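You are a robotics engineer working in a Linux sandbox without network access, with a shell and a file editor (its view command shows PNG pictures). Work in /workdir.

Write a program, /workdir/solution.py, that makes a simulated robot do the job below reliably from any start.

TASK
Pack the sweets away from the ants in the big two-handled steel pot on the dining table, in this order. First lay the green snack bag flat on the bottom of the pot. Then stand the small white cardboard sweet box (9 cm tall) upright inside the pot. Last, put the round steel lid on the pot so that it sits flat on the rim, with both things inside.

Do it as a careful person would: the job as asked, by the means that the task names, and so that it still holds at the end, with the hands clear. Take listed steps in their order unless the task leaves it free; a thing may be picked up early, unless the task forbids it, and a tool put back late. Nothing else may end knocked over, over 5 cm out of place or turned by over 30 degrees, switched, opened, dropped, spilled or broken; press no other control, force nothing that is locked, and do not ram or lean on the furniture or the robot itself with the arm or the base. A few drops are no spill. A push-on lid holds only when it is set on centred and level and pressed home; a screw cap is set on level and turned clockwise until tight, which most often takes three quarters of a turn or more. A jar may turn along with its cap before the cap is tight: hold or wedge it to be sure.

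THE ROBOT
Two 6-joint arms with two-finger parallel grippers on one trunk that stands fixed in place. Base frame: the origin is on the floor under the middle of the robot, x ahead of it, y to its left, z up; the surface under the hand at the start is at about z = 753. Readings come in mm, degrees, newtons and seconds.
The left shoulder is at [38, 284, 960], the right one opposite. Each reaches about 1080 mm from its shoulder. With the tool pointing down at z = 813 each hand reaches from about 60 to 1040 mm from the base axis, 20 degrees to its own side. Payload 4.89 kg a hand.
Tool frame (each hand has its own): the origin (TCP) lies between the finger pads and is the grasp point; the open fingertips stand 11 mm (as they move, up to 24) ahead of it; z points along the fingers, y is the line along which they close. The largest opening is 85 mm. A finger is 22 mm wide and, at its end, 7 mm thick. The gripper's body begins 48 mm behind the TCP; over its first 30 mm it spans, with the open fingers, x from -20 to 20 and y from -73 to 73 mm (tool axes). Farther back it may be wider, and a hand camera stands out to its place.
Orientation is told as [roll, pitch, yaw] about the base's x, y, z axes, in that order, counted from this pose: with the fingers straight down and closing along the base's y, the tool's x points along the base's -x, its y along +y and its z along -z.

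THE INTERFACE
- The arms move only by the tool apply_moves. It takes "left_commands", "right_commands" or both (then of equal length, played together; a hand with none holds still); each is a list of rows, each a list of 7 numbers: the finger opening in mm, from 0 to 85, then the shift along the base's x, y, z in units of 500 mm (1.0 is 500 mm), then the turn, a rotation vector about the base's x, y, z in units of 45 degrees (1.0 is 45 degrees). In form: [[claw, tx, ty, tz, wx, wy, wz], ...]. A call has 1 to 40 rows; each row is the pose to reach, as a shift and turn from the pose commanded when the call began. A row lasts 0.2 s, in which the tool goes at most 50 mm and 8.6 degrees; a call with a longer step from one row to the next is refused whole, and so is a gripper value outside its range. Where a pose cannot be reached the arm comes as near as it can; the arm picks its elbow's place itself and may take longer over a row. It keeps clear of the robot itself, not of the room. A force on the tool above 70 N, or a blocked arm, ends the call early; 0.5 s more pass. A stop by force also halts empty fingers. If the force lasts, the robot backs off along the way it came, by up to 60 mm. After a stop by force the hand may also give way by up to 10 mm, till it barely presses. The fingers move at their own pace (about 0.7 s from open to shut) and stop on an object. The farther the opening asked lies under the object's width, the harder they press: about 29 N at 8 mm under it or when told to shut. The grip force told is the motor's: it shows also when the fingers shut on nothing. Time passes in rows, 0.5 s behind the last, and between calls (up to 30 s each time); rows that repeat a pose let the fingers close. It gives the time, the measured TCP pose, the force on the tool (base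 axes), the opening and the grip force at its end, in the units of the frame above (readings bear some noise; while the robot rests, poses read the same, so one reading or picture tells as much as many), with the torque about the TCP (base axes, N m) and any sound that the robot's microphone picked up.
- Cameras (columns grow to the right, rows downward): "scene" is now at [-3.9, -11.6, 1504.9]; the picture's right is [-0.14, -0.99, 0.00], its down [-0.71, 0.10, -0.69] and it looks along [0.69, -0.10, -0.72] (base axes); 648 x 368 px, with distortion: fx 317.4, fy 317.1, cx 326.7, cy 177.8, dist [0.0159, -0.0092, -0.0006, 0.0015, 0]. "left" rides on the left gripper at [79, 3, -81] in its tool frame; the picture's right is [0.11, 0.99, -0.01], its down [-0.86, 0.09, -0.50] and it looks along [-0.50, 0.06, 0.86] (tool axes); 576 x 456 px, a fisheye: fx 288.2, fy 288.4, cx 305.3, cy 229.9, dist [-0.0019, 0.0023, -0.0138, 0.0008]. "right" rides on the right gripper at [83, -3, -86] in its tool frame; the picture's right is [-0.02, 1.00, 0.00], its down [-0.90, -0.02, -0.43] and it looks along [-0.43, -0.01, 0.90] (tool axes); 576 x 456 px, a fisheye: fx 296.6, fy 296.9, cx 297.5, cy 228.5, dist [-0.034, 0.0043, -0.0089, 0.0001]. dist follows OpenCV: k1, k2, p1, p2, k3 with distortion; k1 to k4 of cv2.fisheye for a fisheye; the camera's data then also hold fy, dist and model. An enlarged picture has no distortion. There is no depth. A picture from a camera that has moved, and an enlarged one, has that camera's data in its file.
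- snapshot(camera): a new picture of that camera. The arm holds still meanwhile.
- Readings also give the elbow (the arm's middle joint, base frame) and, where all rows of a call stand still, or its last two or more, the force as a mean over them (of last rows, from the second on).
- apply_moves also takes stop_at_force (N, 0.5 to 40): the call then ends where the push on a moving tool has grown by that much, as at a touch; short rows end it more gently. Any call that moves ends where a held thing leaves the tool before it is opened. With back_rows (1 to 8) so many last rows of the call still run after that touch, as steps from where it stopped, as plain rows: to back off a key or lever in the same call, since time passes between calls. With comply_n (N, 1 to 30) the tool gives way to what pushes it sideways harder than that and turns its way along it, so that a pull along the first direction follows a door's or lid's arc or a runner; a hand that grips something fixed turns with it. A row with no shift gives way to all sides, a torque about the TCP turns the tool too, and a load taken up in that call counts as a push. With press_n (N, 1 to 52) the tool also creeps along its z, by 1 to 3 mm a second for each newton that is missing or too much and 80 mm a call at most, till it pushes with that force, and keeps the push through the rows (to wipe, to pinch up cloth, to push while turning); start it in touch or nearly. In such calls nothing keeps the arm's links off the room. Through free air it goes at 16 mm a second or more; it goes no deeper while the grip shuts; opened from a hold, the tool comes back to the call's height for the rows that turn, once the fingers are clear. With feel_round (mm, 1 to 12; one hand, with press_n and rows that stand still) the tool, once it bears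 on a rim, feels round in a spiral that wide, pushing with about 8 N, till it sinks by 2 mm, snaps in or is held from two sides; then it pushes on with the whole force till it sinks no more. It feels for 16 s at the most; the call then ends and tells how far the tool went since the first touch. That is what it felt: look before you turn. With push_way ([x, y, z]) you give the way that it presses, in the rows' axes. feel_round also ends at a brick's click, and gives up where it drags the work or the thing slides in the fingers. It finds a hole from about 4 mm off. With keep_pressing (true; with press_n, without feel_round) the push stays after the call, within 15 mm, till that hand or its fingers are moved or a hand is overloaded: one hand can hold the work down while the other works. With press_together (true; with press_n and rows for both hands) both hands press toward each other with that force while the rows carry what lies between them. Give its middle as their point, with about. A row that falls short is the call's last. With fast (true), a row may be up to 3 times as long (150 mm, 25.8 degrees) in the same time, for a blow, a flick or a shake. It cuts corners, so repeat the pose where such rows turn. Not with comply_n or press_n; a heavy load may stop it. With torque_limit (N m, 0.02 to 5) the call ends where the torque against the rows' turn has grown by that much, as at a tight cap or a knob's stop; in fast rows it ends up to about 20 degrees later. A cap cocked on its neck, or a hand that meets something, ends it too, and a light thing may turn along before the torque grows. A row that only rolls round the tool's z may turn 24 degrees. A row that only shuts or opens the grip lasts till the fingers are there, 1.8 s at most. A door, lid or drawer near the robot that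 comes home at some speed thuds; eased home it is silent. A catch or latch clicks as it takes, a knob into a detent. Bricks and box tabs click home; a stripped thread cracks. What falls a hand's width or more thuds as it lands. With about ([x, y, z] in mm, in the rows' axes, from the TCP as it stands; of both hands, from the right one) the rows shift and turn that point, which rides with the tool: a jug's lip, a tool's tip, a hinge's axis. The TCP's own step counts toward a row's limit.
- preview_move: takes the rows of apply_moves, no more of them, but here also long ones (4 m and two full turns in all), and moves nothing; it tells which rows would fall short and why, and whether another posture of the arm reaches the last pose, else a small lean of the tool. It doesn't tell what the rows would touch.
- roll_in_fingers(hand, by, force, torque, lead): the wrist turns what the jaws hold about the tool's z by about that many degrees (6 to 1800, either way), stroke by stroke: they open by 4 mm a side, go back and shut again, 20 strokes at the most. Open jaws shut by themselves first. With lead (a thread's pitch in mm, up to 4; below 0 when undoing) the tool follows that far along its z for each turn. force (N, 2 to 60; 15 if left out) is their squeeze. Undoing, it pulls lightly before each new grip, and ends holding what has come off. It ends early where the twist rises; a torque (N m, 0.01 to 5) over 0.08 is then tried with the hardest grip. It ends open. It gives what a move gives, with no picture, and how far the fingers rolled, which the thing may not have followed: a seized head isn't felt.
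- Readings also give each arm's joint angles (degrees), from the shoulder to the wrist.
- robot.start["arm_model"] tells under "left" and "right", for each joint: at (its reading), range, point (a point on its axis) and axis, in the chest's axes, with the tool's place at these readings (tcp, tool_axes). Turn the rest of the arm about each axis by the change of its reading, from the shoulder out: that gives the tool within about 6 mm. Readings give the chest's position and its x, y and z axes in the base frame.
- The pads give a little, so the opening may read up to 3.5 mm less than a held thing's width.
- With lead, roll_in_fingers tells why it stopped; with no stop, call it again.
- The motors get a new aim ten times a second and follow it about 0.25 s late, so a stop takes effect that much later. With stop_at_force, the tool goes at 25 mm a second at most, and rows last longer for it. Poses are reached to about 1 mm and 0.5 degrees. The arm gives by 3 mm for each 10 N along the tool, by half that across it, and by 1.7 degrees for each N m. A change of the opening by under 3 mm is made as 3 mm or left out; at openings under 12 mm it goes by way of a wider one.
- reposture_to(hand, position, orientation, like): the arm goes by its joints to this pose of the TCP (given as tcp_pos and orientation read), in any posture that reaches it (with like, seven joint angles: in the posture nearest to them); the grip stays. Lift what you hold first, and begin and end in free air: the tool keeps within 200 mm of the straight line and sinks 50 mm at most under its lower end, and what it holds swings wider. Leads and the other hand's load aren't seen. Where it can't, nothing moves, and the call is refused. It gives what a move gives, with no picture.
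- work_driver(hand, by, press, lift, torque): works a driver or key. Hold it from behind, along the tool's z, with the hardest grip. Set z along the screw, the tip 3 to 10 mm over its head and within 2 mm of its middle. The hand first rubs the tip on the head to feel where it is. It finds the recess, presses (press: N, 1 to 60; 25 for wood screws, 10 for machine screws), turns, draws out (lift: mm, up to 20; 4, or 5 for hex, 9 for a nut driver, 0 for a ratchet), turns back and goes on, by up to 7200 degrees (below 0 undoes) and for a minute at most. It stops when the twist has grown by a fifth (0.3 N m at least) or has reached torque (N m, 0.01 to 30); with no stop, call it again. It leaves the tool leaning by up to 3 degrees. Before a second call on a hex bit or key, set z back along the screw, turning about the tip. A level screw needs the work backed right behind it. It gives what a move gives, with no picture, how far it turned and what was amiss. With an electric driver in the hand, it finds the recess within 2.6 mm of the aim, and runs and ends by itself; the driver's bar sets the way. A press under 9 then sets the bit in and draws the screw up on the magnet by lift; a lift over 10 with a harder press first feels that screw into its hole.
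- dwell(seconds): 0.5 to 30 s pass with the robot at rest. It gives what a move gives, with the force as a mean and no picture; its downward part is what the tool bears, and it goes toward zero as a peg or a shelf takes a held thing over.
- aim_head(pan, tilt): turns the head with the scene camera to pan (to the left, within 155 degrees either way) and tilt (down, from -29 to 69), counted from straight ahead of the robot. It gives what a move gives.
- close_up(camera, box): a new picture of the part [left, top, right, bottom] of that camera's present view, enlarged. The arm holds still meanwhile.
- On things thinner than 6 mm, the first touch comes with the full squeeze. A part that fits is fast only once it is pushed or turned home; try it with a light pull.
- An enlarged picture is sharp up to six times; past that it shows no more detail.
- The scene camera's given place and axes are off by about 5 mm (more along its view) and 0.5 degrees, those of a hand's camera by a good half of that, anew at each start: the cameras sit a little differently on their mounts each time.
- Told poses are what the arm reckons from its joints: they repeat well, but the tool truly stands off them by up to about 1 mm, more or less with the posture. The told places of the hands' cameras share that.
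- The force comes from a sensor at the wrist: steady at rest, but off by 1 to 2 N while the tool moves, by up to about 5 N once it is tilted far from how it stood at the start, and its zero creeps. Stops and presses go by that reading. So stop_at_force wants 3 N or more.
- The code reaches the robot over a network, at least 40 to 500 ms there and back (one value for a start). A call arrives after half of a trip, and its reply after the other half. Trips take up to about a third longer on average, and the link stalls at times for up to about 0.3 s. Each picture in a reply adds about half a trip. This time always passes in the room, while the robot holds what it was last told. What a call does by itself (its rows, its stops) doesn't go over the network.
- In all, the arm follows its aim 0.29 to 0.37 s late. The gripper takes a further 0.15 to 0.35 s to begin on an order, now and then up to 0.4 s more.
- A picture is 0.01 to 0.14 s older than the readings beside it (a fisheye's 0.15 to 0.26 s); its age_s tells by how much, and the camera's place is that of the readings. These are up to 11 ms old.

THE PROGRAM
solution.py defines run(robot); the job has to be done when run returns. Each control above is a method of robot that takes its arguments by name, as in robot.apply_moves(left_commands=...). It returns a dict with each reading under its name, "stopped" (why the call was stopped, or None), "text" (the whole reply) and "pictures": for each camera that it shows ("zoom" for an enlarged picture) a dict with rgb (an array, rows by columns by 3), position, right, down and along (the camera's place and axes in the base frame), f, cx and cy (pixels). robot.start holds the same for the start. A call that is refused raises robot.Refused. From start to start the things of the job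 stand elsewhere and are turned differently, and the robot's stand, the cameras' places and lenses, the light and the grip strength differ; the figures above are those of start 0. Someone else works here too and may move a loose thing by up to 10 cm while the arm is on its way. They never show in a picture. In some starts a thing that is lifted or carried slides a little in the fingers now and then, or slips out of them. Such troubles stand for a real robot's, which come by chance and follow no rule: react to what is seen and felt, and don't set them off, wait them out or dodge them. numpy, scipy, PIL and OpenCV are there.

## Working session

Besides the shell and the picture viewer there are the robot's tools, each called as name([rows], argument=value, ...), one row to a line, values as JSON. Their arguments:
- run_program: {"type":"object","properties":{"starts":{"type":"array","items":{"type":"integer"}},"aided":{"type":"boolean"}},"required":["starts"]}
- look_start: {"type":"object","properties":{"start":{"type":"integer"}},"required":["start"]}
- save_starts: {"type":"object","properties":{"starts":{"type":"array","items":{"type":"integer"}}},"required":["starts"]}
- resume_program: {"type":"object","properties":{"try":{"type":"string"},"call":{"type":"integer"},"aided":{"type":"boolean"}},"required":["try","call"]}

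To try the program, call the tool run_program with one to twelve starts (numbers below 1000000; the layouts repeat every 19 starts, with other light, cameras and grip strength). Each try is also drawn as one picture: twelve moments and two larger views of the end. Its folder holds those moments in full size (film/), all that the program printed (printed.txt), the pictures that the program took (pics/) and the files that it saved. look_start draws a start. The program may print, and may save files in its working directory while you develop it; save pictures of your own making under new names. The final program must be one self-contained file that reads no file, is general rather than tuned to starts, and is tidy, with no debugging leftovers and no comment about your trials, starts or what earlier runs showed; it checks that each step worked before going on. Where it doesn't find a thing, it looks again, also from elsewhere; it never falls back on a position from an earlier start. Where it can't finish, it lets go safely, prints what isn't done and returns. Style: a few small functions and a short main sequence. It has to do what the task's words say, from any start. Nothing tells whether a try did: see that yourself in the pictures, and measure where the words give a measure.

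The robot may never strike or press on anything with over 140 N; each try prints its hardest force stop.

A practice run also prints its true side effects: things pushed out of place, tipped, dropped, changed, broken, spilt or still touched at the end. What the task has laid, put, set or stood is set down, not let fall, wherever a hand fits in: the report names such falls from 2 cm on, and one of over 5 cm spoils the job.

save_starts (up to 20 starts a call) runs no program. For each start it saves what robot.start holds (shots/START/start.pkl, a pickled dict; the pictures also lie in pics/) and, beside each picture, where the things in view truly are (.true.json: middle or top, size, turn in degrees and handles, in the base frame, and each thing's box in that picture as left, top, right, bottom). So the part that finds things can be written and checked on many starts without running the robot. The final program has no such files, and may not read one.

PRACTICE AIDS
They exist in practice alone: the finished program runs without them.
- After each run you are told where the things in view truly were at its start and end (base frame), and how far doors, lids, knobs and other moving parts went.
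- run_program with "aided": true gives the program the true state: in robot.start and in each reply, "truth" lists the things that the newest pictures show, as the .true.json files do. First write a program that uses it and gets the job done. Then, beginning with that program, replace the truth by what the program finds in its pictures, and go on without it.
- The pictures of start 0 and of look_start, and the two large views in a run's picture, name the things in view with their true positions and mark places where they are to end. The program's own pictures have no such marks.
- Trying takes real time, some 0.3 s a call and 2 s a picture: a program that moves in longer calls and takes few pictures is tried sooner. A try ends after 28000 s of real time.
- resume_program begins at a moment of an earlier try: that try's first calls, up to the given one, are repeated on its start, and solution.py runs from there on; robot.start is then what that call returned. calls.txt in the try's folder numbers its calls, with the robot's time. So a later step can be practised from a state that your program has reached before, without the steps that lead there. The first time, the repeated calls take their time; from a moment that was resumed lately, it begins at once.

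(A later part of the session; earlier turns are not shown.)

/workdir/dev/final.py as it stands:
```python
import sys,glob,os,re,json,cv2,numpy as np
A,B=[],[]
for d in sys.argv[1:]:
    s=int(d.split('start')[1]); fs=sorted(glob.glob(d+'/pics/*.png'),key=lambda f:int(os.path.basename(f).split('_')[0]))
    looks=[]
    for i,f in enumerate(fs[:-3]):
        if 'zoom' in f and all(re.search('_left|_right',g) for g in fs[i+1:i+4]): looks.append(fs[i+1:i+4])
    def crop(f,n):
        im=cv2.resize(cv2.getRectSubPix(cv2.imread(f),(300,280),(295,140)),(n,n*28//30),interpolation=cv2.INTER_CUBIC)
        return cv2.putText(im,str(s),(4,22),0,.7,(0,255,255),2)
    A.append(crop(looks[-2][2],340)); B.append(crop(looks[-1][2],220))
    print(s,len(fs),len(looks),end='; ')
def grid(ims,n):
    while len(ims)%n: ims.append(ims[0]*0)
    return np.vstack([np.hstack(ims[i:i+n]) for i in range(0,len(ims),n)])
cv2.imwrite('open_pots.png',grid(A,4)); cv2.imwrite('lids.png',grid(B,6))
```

run_program(starts=[267,268,269,270,271,272,273,274,275,276,277,278])

```text
start 267: the program ran to its end; ended at 355 s after 141 calls; force stops 0; side effects: none; picture: runs/071_start267/film.png
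truly, at the start (base frame, mm): coconut candy bag middle [521.0, -56.0, 770.0]; sweet box middle [508.0, -229.0, 798.0], turned 106.0 degrees; pot lid middle [558.0, 191.0, 778.0], turned 83.0 degrees; stock pot middle [827.0, 100.0, 831.0], turned 105.0 degrees; vitamin tub middle [672.0, -245.0, 933.0], turned 105.0 degrees; milk powder tin middle [673.0, -250.0, 835.0], turned 105.0 degrees; tea box middle [507.0, -334.0, 796.0], turned 103.0 degrees; tea glass middle [760.0, -123.0, 811.0], turned 82.0 degrees; small glass middle [565.0, -402.0, 799.0], turned 53.0 degrees
truly, at the end (base frame, mm): pot lid middle [827.0, 99.0, 928.0], turned 85.0 degrees; stock pot middle [827.0, 100.0, 831.0], turned 105.0 degrees; tea box middle [507.0, -334.0, 796.0], turned 103.0 degrees; small glass middle [565.0, -402.0, 799.0], turned 53.0 degrees; vitamin tub middle [672.0, -245.0, 933.0], turned 105.0 degrees
Done.

start 268: the program ran to its end; ended at 325 s after 130 calls; force stops 0; side effects: none; picture: runs/071_start268/film.png
truly, at the start (base frame, mm): coconut candy bag middle [518.0, -111.0, 760.0]; sweet box middle [598.0, -200.0, 791.0], turned 27.0 degrees; pot lid middle [542.0, 142.0, 768.0], turned 111.0 degrees; stock pot middle [826.0, 51.0, 821.0], turned 108.0 degrees; vitamin tub middle [741.0, -358.0, 922.0], turned 49.0 degrees; tea box middle [497.0, -385.0, 789.0], turned 78.0 degrees; tea glass middle [726.0, -195.0, 801.0], turned 108.0 degrees; milk powder tin middle [738.0, -362.0, 824.0], turned 48.0 degrees; small glass middle [502.0, -455.0, 789.0], turned 81.0 degrees
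truly, at the end (base frame, mm): pot lid middle [827.0, 51.0, 918.0], turned 115.0 degrees; stock pot middle [826.0, 51.0, 821.0], turned 108.0 degrees; small glass middle [502.0, -455.0, 789.0], turned 81.0 degrees; tea box middle [497.0, -385.0, 789.0], turned 78.0 degrees; vitamin tub middle [741.0, -358.0, 922.0], turned 49.0 degrees
Done.

start 269: the program ran to its end; ended at 735 s after 271 calls; force stops 0; side effects: none; picture: runs/071_start269/film.png
truly, at the start (base frame, mm): coconut candy bag middle [479.0, -9.0, 770.0]; sweet box middle [458.0, -116.0, 799.0], turned 163.0 degrees; pot lid middle [507.0, 264.0, 778.0], turned 95.0 degrees; stock pot middle [781.0, 158.0, 831.0], turned 99.0 degrees; vitamin tub middle [638.0, -179.0, 928.0], turned 145.0 degrees; milk powder tin middle [642.0, -182.0, 833.0], turned 144.0 degrees; tea glass middle [739.0, -69.0, 811.0], turned 82.0 degrees; tea box middle [471.0, -284.0, 796.0], turned 112.0 degrees; small glass middle [477.0, -353.0, 799.0], turned 83.0 degrees
truly, at the end (base frame, mm): pot lid middle [781.0, 157.0, 928.0], turned 94.0 degrees; stock pot middle [781.0, 158.0, 831.0], turned 99.0 degrees; small glass middle [477.0, -353.0, 799.0], turned 83.0 degrees; tea box middle [471.0, -284.0, 796.0], turned 112.0 degrees
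Trouble: the load slipped in the fingers.
Trouble: the load slipped in the fingers.
Trouble: the box is no longer where it was.
Trouble: the load slipped in the fingers.
Done.

start 270: the program ran to its end; ended at 379 s after 135 calls; force stops 0; side effects: none; picture: runs/071_start270/film.png
truly, at the start (base frame, mm): coconut candy bag middle [577.0, -40.0, 757.0]; sweet box middle [564.0, -182.0, 785.0], turned 115.0 degrees; pot lid middle [587.0, 220.0, 765.0], turned 94.0 degrees; stock pot middle [871.0, 129.0, 818.0], turned 104.0 degrees; vitamin tub middle [722.0, -255.0, 918.0], turned 85.0 degrees; milk powder tin middle [722.0, -260.0, 820.0], turned 85.0 degrees; tea box middle [570.0, -316.0, 783.0], turned 104.0 degrees; small glass middle [578.0, -384.0, 786.0], turned 84.0 degrees
truly, at the end (base frame, mm): pot lid middle [870.0, 129.0, 915.0], turned 96.0 degrees; stock pot middle [871.0, 129.0, 818.0], turned 104.0 degrees; small glass middle [578.0, -384.0, 786.0], turned 84.0 degrees
Done.

start 271: the program ran to its end; ended at 428 s after 149 calls; force stops 0; side effects: none; picture: runs/071_start271/film.png
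truly, at the start (base frame, mm): coconut candy bag middle [566.0, -221.0, 767.0]; sweet box middle [581.0, -338.0, 796.0], turned -152.0 degrees; pot lid middle [634.0, 24.0, 775.0], turned 87.0 degrees; stock pot middle [889.0, -115.0, 828.0], turned 94.0 degrees; vitamin tub middle [747.0, -453.0, 933.0], turned 46.0 degrees; tea box middle [499.0, -487.0, 794.0], turned 76.0 degrees; milk powder tin middle [743.0, -456.0, 832.0], turned 46.0 degrees; small glass middle [494.0, -558.0, 796.0], turned 71.0 degrees; tea glass middle [852.0, -345.0, 808.0], turned 63.0 degrees
truly, at the end (base frame, mm): coconut candy bag middle [909.0, -119.0, 772.0]; pot lid middle [889.0, -115.0, 925.0], turned 73.0 degrees; stock pot middle [889.0, -115.0, 828.0], turned 94.0 degrees; tea box middle [499.0, -487.0, 794.0], turned 76.0 degrees; small glass middle [494.0, -558.0, 796.0], turned 71.0 degrees; vitamin tub middle [747.0, -453.0, 933.0], turned 46.0 degrees
Trouble: the lid is no longer where it was.
Done.

start 272: the program ran to its end; ended at 314 s after 132 calls; force stops 0; side effects: none; picture: runs/071_start272/film.png
truly, at the start (base frame, mm): coconut candy bag middle [592.0, -93.0, 765.0]; sweet box middle [602.0, -301.0, 796.0], turned 155.0 degrees; pot lid middle [644.0, 152.0, 773.0], turned 108.0 degrees; stock pot middle [901.0, 41.0, 826.0], turned 74.0 degrees; vitamin tub middle [725.0, -321.0, 924.0], turned 88.0 degrees; milk powder tin middle [724.0, -326.0, 828.0], turned 88.0 degrees; tea box middle [556.0, -370.0, 794.0], turned 94.0 degrees; small glass middle [562.0, -436.0, 794.0], turned 78.0 degrees; tea glass middle [823.0, -242.0, 806.0], turned 114.0 degrees
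truly, at the end (base frame, mm): pot lid middle [901.0, 41.0, 923.0], turned 108.0 degrees; stock pot middle [901.0, 41.0, 826.0], turned 74.0 degrees; small glass middle [562.0, -436.0, 794.0], turned 78.0 degrees; tea box middle [556.0, -370.0, 794.0], turned 94.0 degrees; vitamin tub middle [725.0, -321.0, 924.0], turned 88.0 degrees
Done.

start 273: the program ran to its end; ended at 312 s after 128 calls; force stops 0; side effects: none; picture: runs/071_start273/film.png
truly, at the start (base frame, mm): coconut candy bag middle [484.0, -205.0, 770.0]; sweet box middle [460.0, -342.0, 800.0], turned -74.0 degrees; pot lid middle [531.0, 47.0, 778.0], turned 79.0 degrees; stock pot middle [806.0, -58.0, 831.0], turned 98.0 degrees; vitamin tub middle [594.0, -426.0, 936.0], turned 138.0 degrees; milk powder tin middle [598.0, -429.0, 836.0], turned 138.0 degrees; tea glass middle [761.0, -313.0, 811.0], turned 125.0 degrees; tea box middle [450.0, -483.0, 798.0], turned 94.0 degrees; small glass middle [476.0, -548.0, 799.0], turned 107.0 degrees; omelette plate middle [879.0, -416.0, 770.0], turned 92.0 degrees
truly, at the end (base frame, mm): coconut candy bag middle [823.0, -60.0, 775.0]; pot lid middle [806.0, -58.0, 928.0], turned 60.0 degrees; stock pot middle [806.0, -58.0, 831.0], turned 98.0 degrees; vitamin tub middle [594.0, -426.0, 936.0], turned 138.0 degrees; tea box middle [450.0, -483.0, 798.0], turned 94.0 degrees; milk powder tin middle [598.0, -429.0, 836.0], turned 138.0 degrees; small glass middle [476.0, -548.0, 799.0], turned 107.0 degrees
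Done.

start 274: the program ran to its end; ended at 312 s after 128 calls; force stops 0; side effects: none; picture: runs/071_start274/film.png
truly, at the start (base frame, mm): coconut candy bag middle [550.0, -180.0, 757.0]; sweet box middle [522.0, -331.0, 787.0], turned -94.0 degrees; pot lid middle [580.0, 76.0, 764.0], turned 78.0 degrees; stock pot middle [864.0, -37.0, 818.0], turned 110.0 degrees; vitamin tub middle [724.0, -416.0, 926.0], turned 138.0 degrees; milk powder tin middle [728.0, -419.0, 825.0], turned 138.0 degrees; tea box middle [527.0, -451.0, 784.0], turned 98.0 degrees; tea glass middle [768.0, -282.0, 798.0], turned 107.0 degrees; small glass middle [530.0, -524.0, 786.0], turned 80.0 degrees; omelette plate middle [949.0, -384.0, 756.0], turned 93.0 degrees
truly, at the end (base frame, mm): coconut candy bag middle [882.0, -34.0, 762.0]; sweet box middle [868.0, -115.0, 792.0], turned -178.0 degrees; pot lid middle [864.0, -37.0, 915.0], turned 60.0 degrees; stock pot middle [864.0, -37.0, 818.0], turned 110.0 degrees; vitamin tub middle [724.0, -416.0, 926.0], turned 138.0 degrees; tea box middle [527.0, -451.0, 784.0], turned 98.0 degrees; small glass middle [530.0, -524.0, 786.0], turned 80.0 degrees
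Done.

start 275: the program ran to its end; ended at 332 s after 133 calls; force stops 0; side effects: none; picture: runs/071_start275/film.png
truly, at the start (base frame, mm): coconut candy bag middle [576.0, -86.0, 773.0]; sweet box middle [561.0, -249.0, 802.0], turned -110.0 degrees; pot lid middle [593.0, 168.0, 781.0], turned 114.0 degrees; stock pot middle [898.0, 76.0, 835.0], turned 89.0 degrees; vitamin tub middle [736.0, -306.0, 943.0], turned 53.0 degrees; milk powder tin middle [733.0, -310.0, 841.0], turned 53.0 degrees; tea box middle [563.0, -351.0, 800.0], turned 120.0 degrees
truly, at the end (base frame, mm): pot lid middle [899.0, 74.0, 931.0], turned 116.0 degrees; stock pot middle [898.0, 76.0, 835.0], turned 89.0 degrees; small glass middle [571.0, -430.0, 802.0], turned 82.0 degrees; tea box middle [563.0, -351.0, 800.0], turned 120.0 degrees; vitamin tub middle [736.0, -306.0, 943.0], turned 53.0 degrees
Done.

start 276: the program ran to its end; ended at 325 s after 134 calls; force stops 0; side effects: none; picture: runs/071_start276/film.png
truly, at the start (base frame, mm): coconut candy bag middle [573.0, -169.0, 755.0]; sweet box middle [685.0, -242.0, 783.0], turned -155.0 degrees; pot lid middle [605.0, 99.0, 763.0], turned 107.0 degrees; stock pot middle [875.0, 8.0, 816.0], turned 103.0 degrees; vitamin tub middle [817.0, -376.0, 916.0], turned 137.0 degrees; tea glass middle [796.0, -231.0, 796.0], turned 138.0 degrees; tea box middle [569.0, -447.0, 781.0], turned 106.0 degrees; milk powder tin middle [820.0, -379.0, 819.0], turned 137.0 degrees
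truly, at the end (base frame, mm): pot lid middle [877.0, 7.0, 913.0], turned 111.0 degrees; stock pot middle [875.0, 8.0, 816.0], turned 103.0 degrees; tea box middle [569.0, -447.0, 781.0], turned 106.0 degrees; small glass middle [595.0, -513.0, 784.0], turned 94.0 degrees
Done.

start 277: the program ran to its end; ended at 369 s after 154 calls; force stops 0; side effects: none; picture: runs/071_start277/film.png
truly, at the start (base frame, mm): coconut candy bag middle [484.0, -240.0, 770.0]; sweet box middle [519.0, -443.0, 801.0], turned 101.0 degrees; pot lid middle [552.0, 6.0, 777.0], turned 90.0 degrees; stock pot middle [813.0, -151.0, 831.0], turned 94.0 degrees; vitamin tub middle [654.0, -499.0, 932.0], turned 41.0 degrees; milk powder tin middle [651.0, -503.0, 834.0], turned 40.0 degrees; tea box middle [415.0, -511.0, 798.0], turned 87.0 degrees; small glass middle [413.0, -577.0, 798.0], turned 72.0 degrees; tea glass middle [752.0, -364.0, 811.0], turned 68.0 degrees
truly, at the end (base frame, mm): coconut candy bag middle [831.0, -157.0, 775.0]; sweet box middle [735.0, -134.0, 806.0], turned -101.0 degrees; pot lid middle [813.0, -150.0, 927.0], turned 66.0 degrees; stock pot middle [813.0, -151.0, 831.0], turned 94.0 degrees; vitamin tub middle [654.0, -499.0, 932.0], turned 41.0 degrees; tea box middle [415.0, -511.0, 798.0], turned 87.0 degrees; small glass middle [413.0, -577.0, 798.0], turned 72.0 degrees; milk powder tin middle [651.0, -503.0, 834.0], turned 40.0 degrees
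Trouble: the load slipped in the fingers.
Done.

start 278: the program ran to its end; ended at 315 s after 130 calls; force stops 0; side effects: none; picture: runs/071_start278/film.png
truly, at the start (base frame, mm): coconut candy bag middle [502.0, -108.0, 757.0]; sweet box middle [528.0, -318.0, 785.0], turned 65.0 degrees; pot lid middle [526.0, 144.0, 764.0], turned 96.0 degrees; stock pot middle [800.0, 57.0, 818.0], turned 77.0 degrees; vitamin tub middle [658.0, -333.0, 919.0], turned 73.0 degrees; milk powder tin middle [656.0, -338.0, 821.0], turned 72.0 degrees; tea glass middle [773.0, -177.0, 798.0], turned 98.0 degrees; tea box middle [488.0, -388.0, 782.0], turned 98.0 degrees; small glass middle [542.0, -442.0, 785.0], turned 33.0 degrees; omelette plate middle [898.0, -277.0, 757.0], turned 91.0 degrees
truly, at the end (base frame, mm): pot lid middle [802.0, 58.0, 914.0], turned 102.0 degrees; stock pot middle [800.0, 57.0, 818.0], turned 77.0 degrees; vitamin tub middle [658.0, -333.0, 919.0], turned 73.0 degrees; tea box middle [488.0, -388.0, 782.0], turned 98.0 degrees; small glass middle [542.0, -442.0, 785.0], turned 33.0 degrees
Done.
```

```bash
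cd /workdir/dev; python final.py ../runs/071_*; echo; cd ..; for s in 269 277; do echo == $s; ls runs/071_start$s/pics | grep png | sed 's/.png//' | tr '\n' ' '; echo; done; grep -c slipped runs/064_*/printed.txt runs/065_*/printed.txt runs/071_*/printed.txt | grep -v ':0'; grep "no longer" runs/064_*/printed.txt runs/065_*/printed.txt runs/071_*/printed.txt; cmp solution.py runs/071_start278/solution.py && echo same; grep -n -E "open\(|imwrite|truth" solution.py
```

```text
267 52 4; 268 52 4; 269 101 9; 270 52 4; 271 61 5; 272 52 4; 273 52 4; 274 52 4; 275 52 4; 276 52 4; 277 62 5; 278 52 4; 
== 269
000_left 000_right 000_scene 005_zoom 008_left 010_left 013_left 016_left 020_right 022_right 025_right 028_right 032_left 035_left 037_left 041_right 044_right 046_right 048_right 055_left 061_left 081_zoom 082_zoom 084_zoom 090_zoom 093_left 095_left 097_left 101_right 103_right 105_right 107_right 113_left 115_left 121_zoom 123_left 125_left 127_left 131_right 133_right 135_right 137_right 143_left 145_left 152_zoom 154_left 156_left 158_left 162_right 164_right 166_right 168_right 172_right 174_zoom 177_left 179_left 181_left 184_right 187_right 189_right 191_right 195_right 197_right 203_zoom 205_left 208_left 210_left 213_right 215_right 217_right 219_right 223_right 225_right 237_zoom 239_left 241_left 243_left 247_right 249_right 251_right 253_right 258_left 260_left 265_zoom 267_zoom 274_zoom 276_left 278_left 280_left 282_left 284_left 286_left 288_left 292_left 294_left 298_zoom 300_zoom 306_zoom 308_left 311_left 313_left 
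== 277
000_left 000_right 000_scene 005_zoom 008_left 010_left 013_left 015_left 019_right 022_right 024_right 027_right 029_right 032_right 034_right 037_right 039_right 041_right 044_right 049_right 055_right 067_zoom 068_zoom 071_zoom 078_zoom 080_right 083_right 085_right 088_right 090_right 092_right 094_right 098_right 101_right 107_zoom 109_zoom 117_zoom 119_right 122_right 124_right 126_right 128_right 131_right 133_right 137_right 139_right 144_zoom 147_right 149_right 151_right 153_right 156_right 158_right 160_right 164_right 166_right 170_zoom 172_zoom 179_zoom 181_right 184_right 186_right 
runs/064_start244/printed.txt:2
runs/064_start245/printed.txt:1
runs/064_start248/printed.txt:1
runs/065_start258/printed.txt:1
runs/065_start261/printed.txt:1
runs/065_start265/printed.txt:5
runs/071_start269/printed.txt:3
runs/071_start277/printed.txt:1
runs/064_start243/printed.txt:Trouble: the lid is no longer where it was.
runs/064_start244/printed.txt:Trouble: the lid is no longer where it was.
runs/064_start247/printed.txt:Trouble: the lid is no longer where it was.
runs/064_start253/printed.txt:Trouble: the lid is no longer where it was.
runs/064_start254/printed.txt:Trouble: the lid is no longer where it was.
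runs/065_start263/printed.txt:Trouble: the lid is no longer where it was.
runs/065_start265/printed.txt:Trouble: the box is no longer where it was.
runs/065_start266/printed.txt:Trouble: the lid is no longer where it was.
runs/071_start269/printed.txt:Trouble: the box is no longer where it was.
runs/071_start271/printed.txt:Trouble: the lid is no longer where it was.
same
```

View /workdir/dev/open_pots.png

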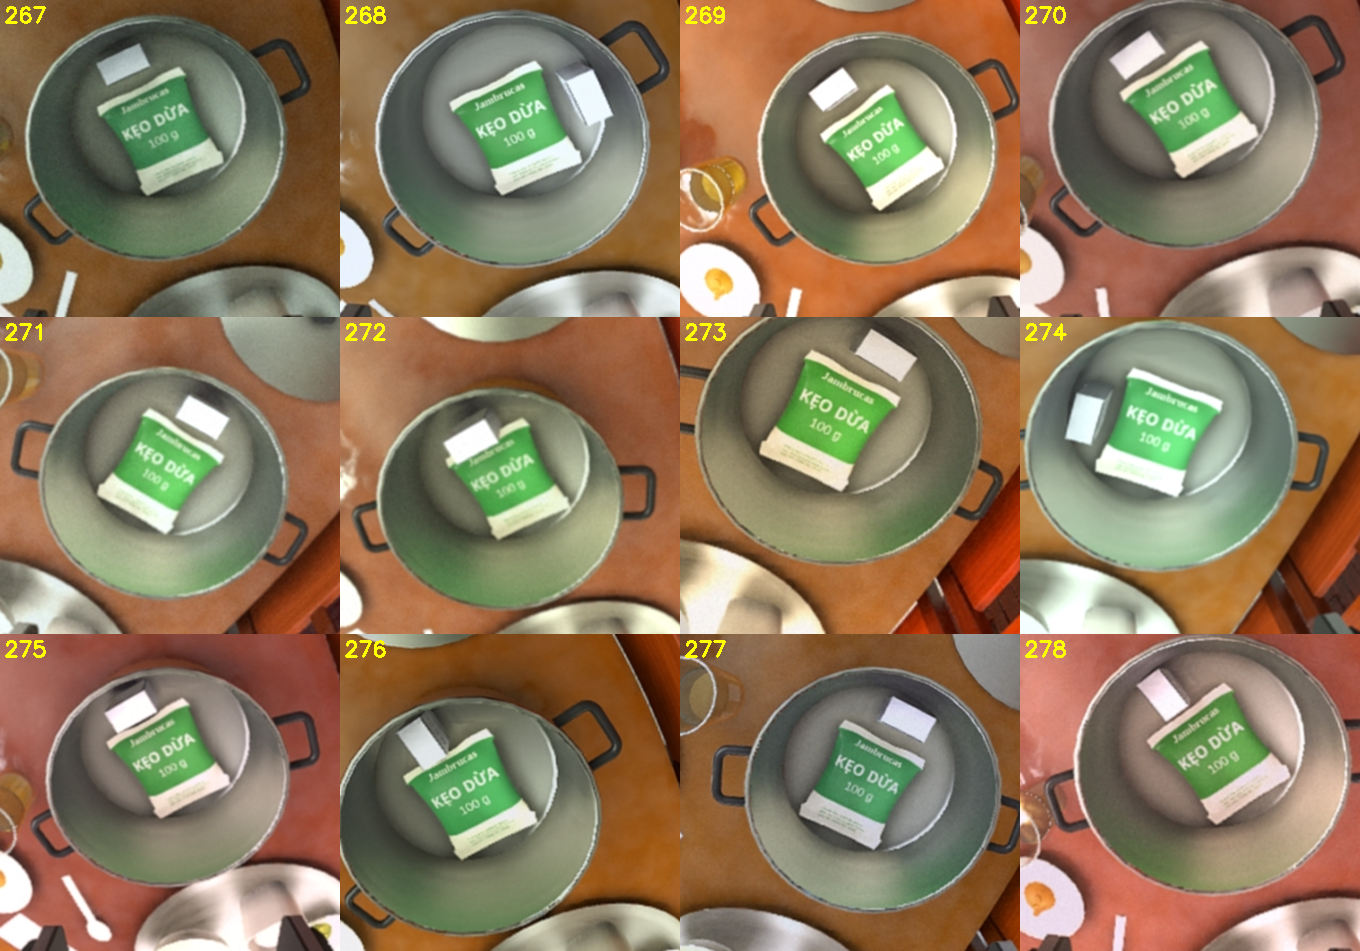

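View /workdir/dev/lids.png

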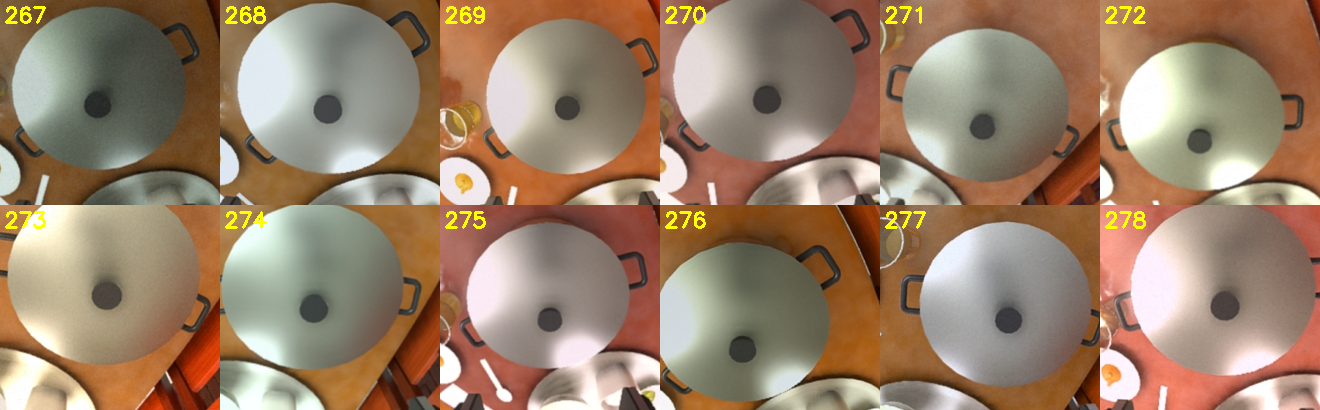

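View /workdir/runs/071_start269/film.png

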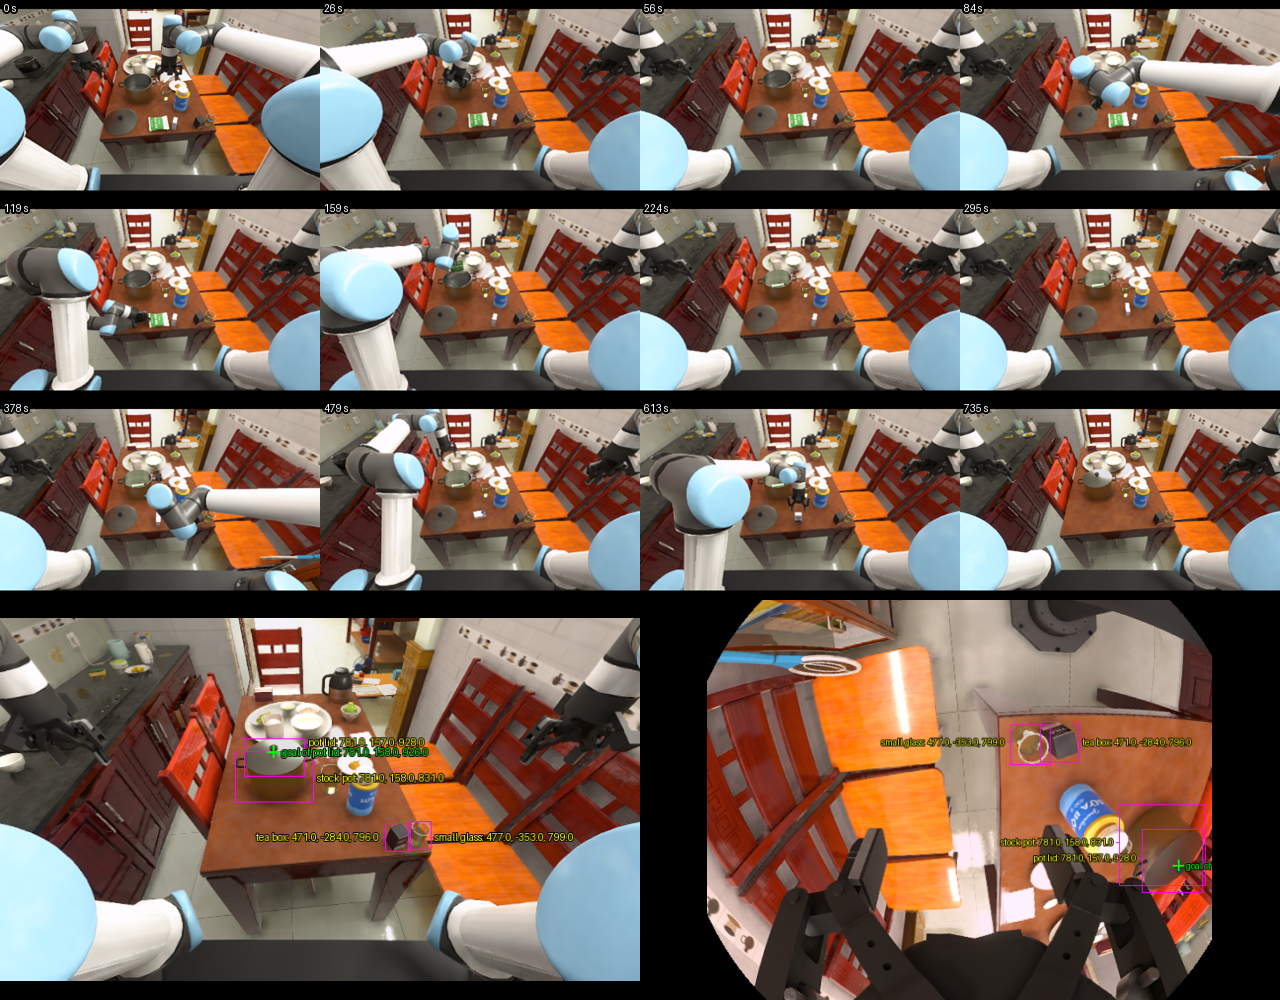

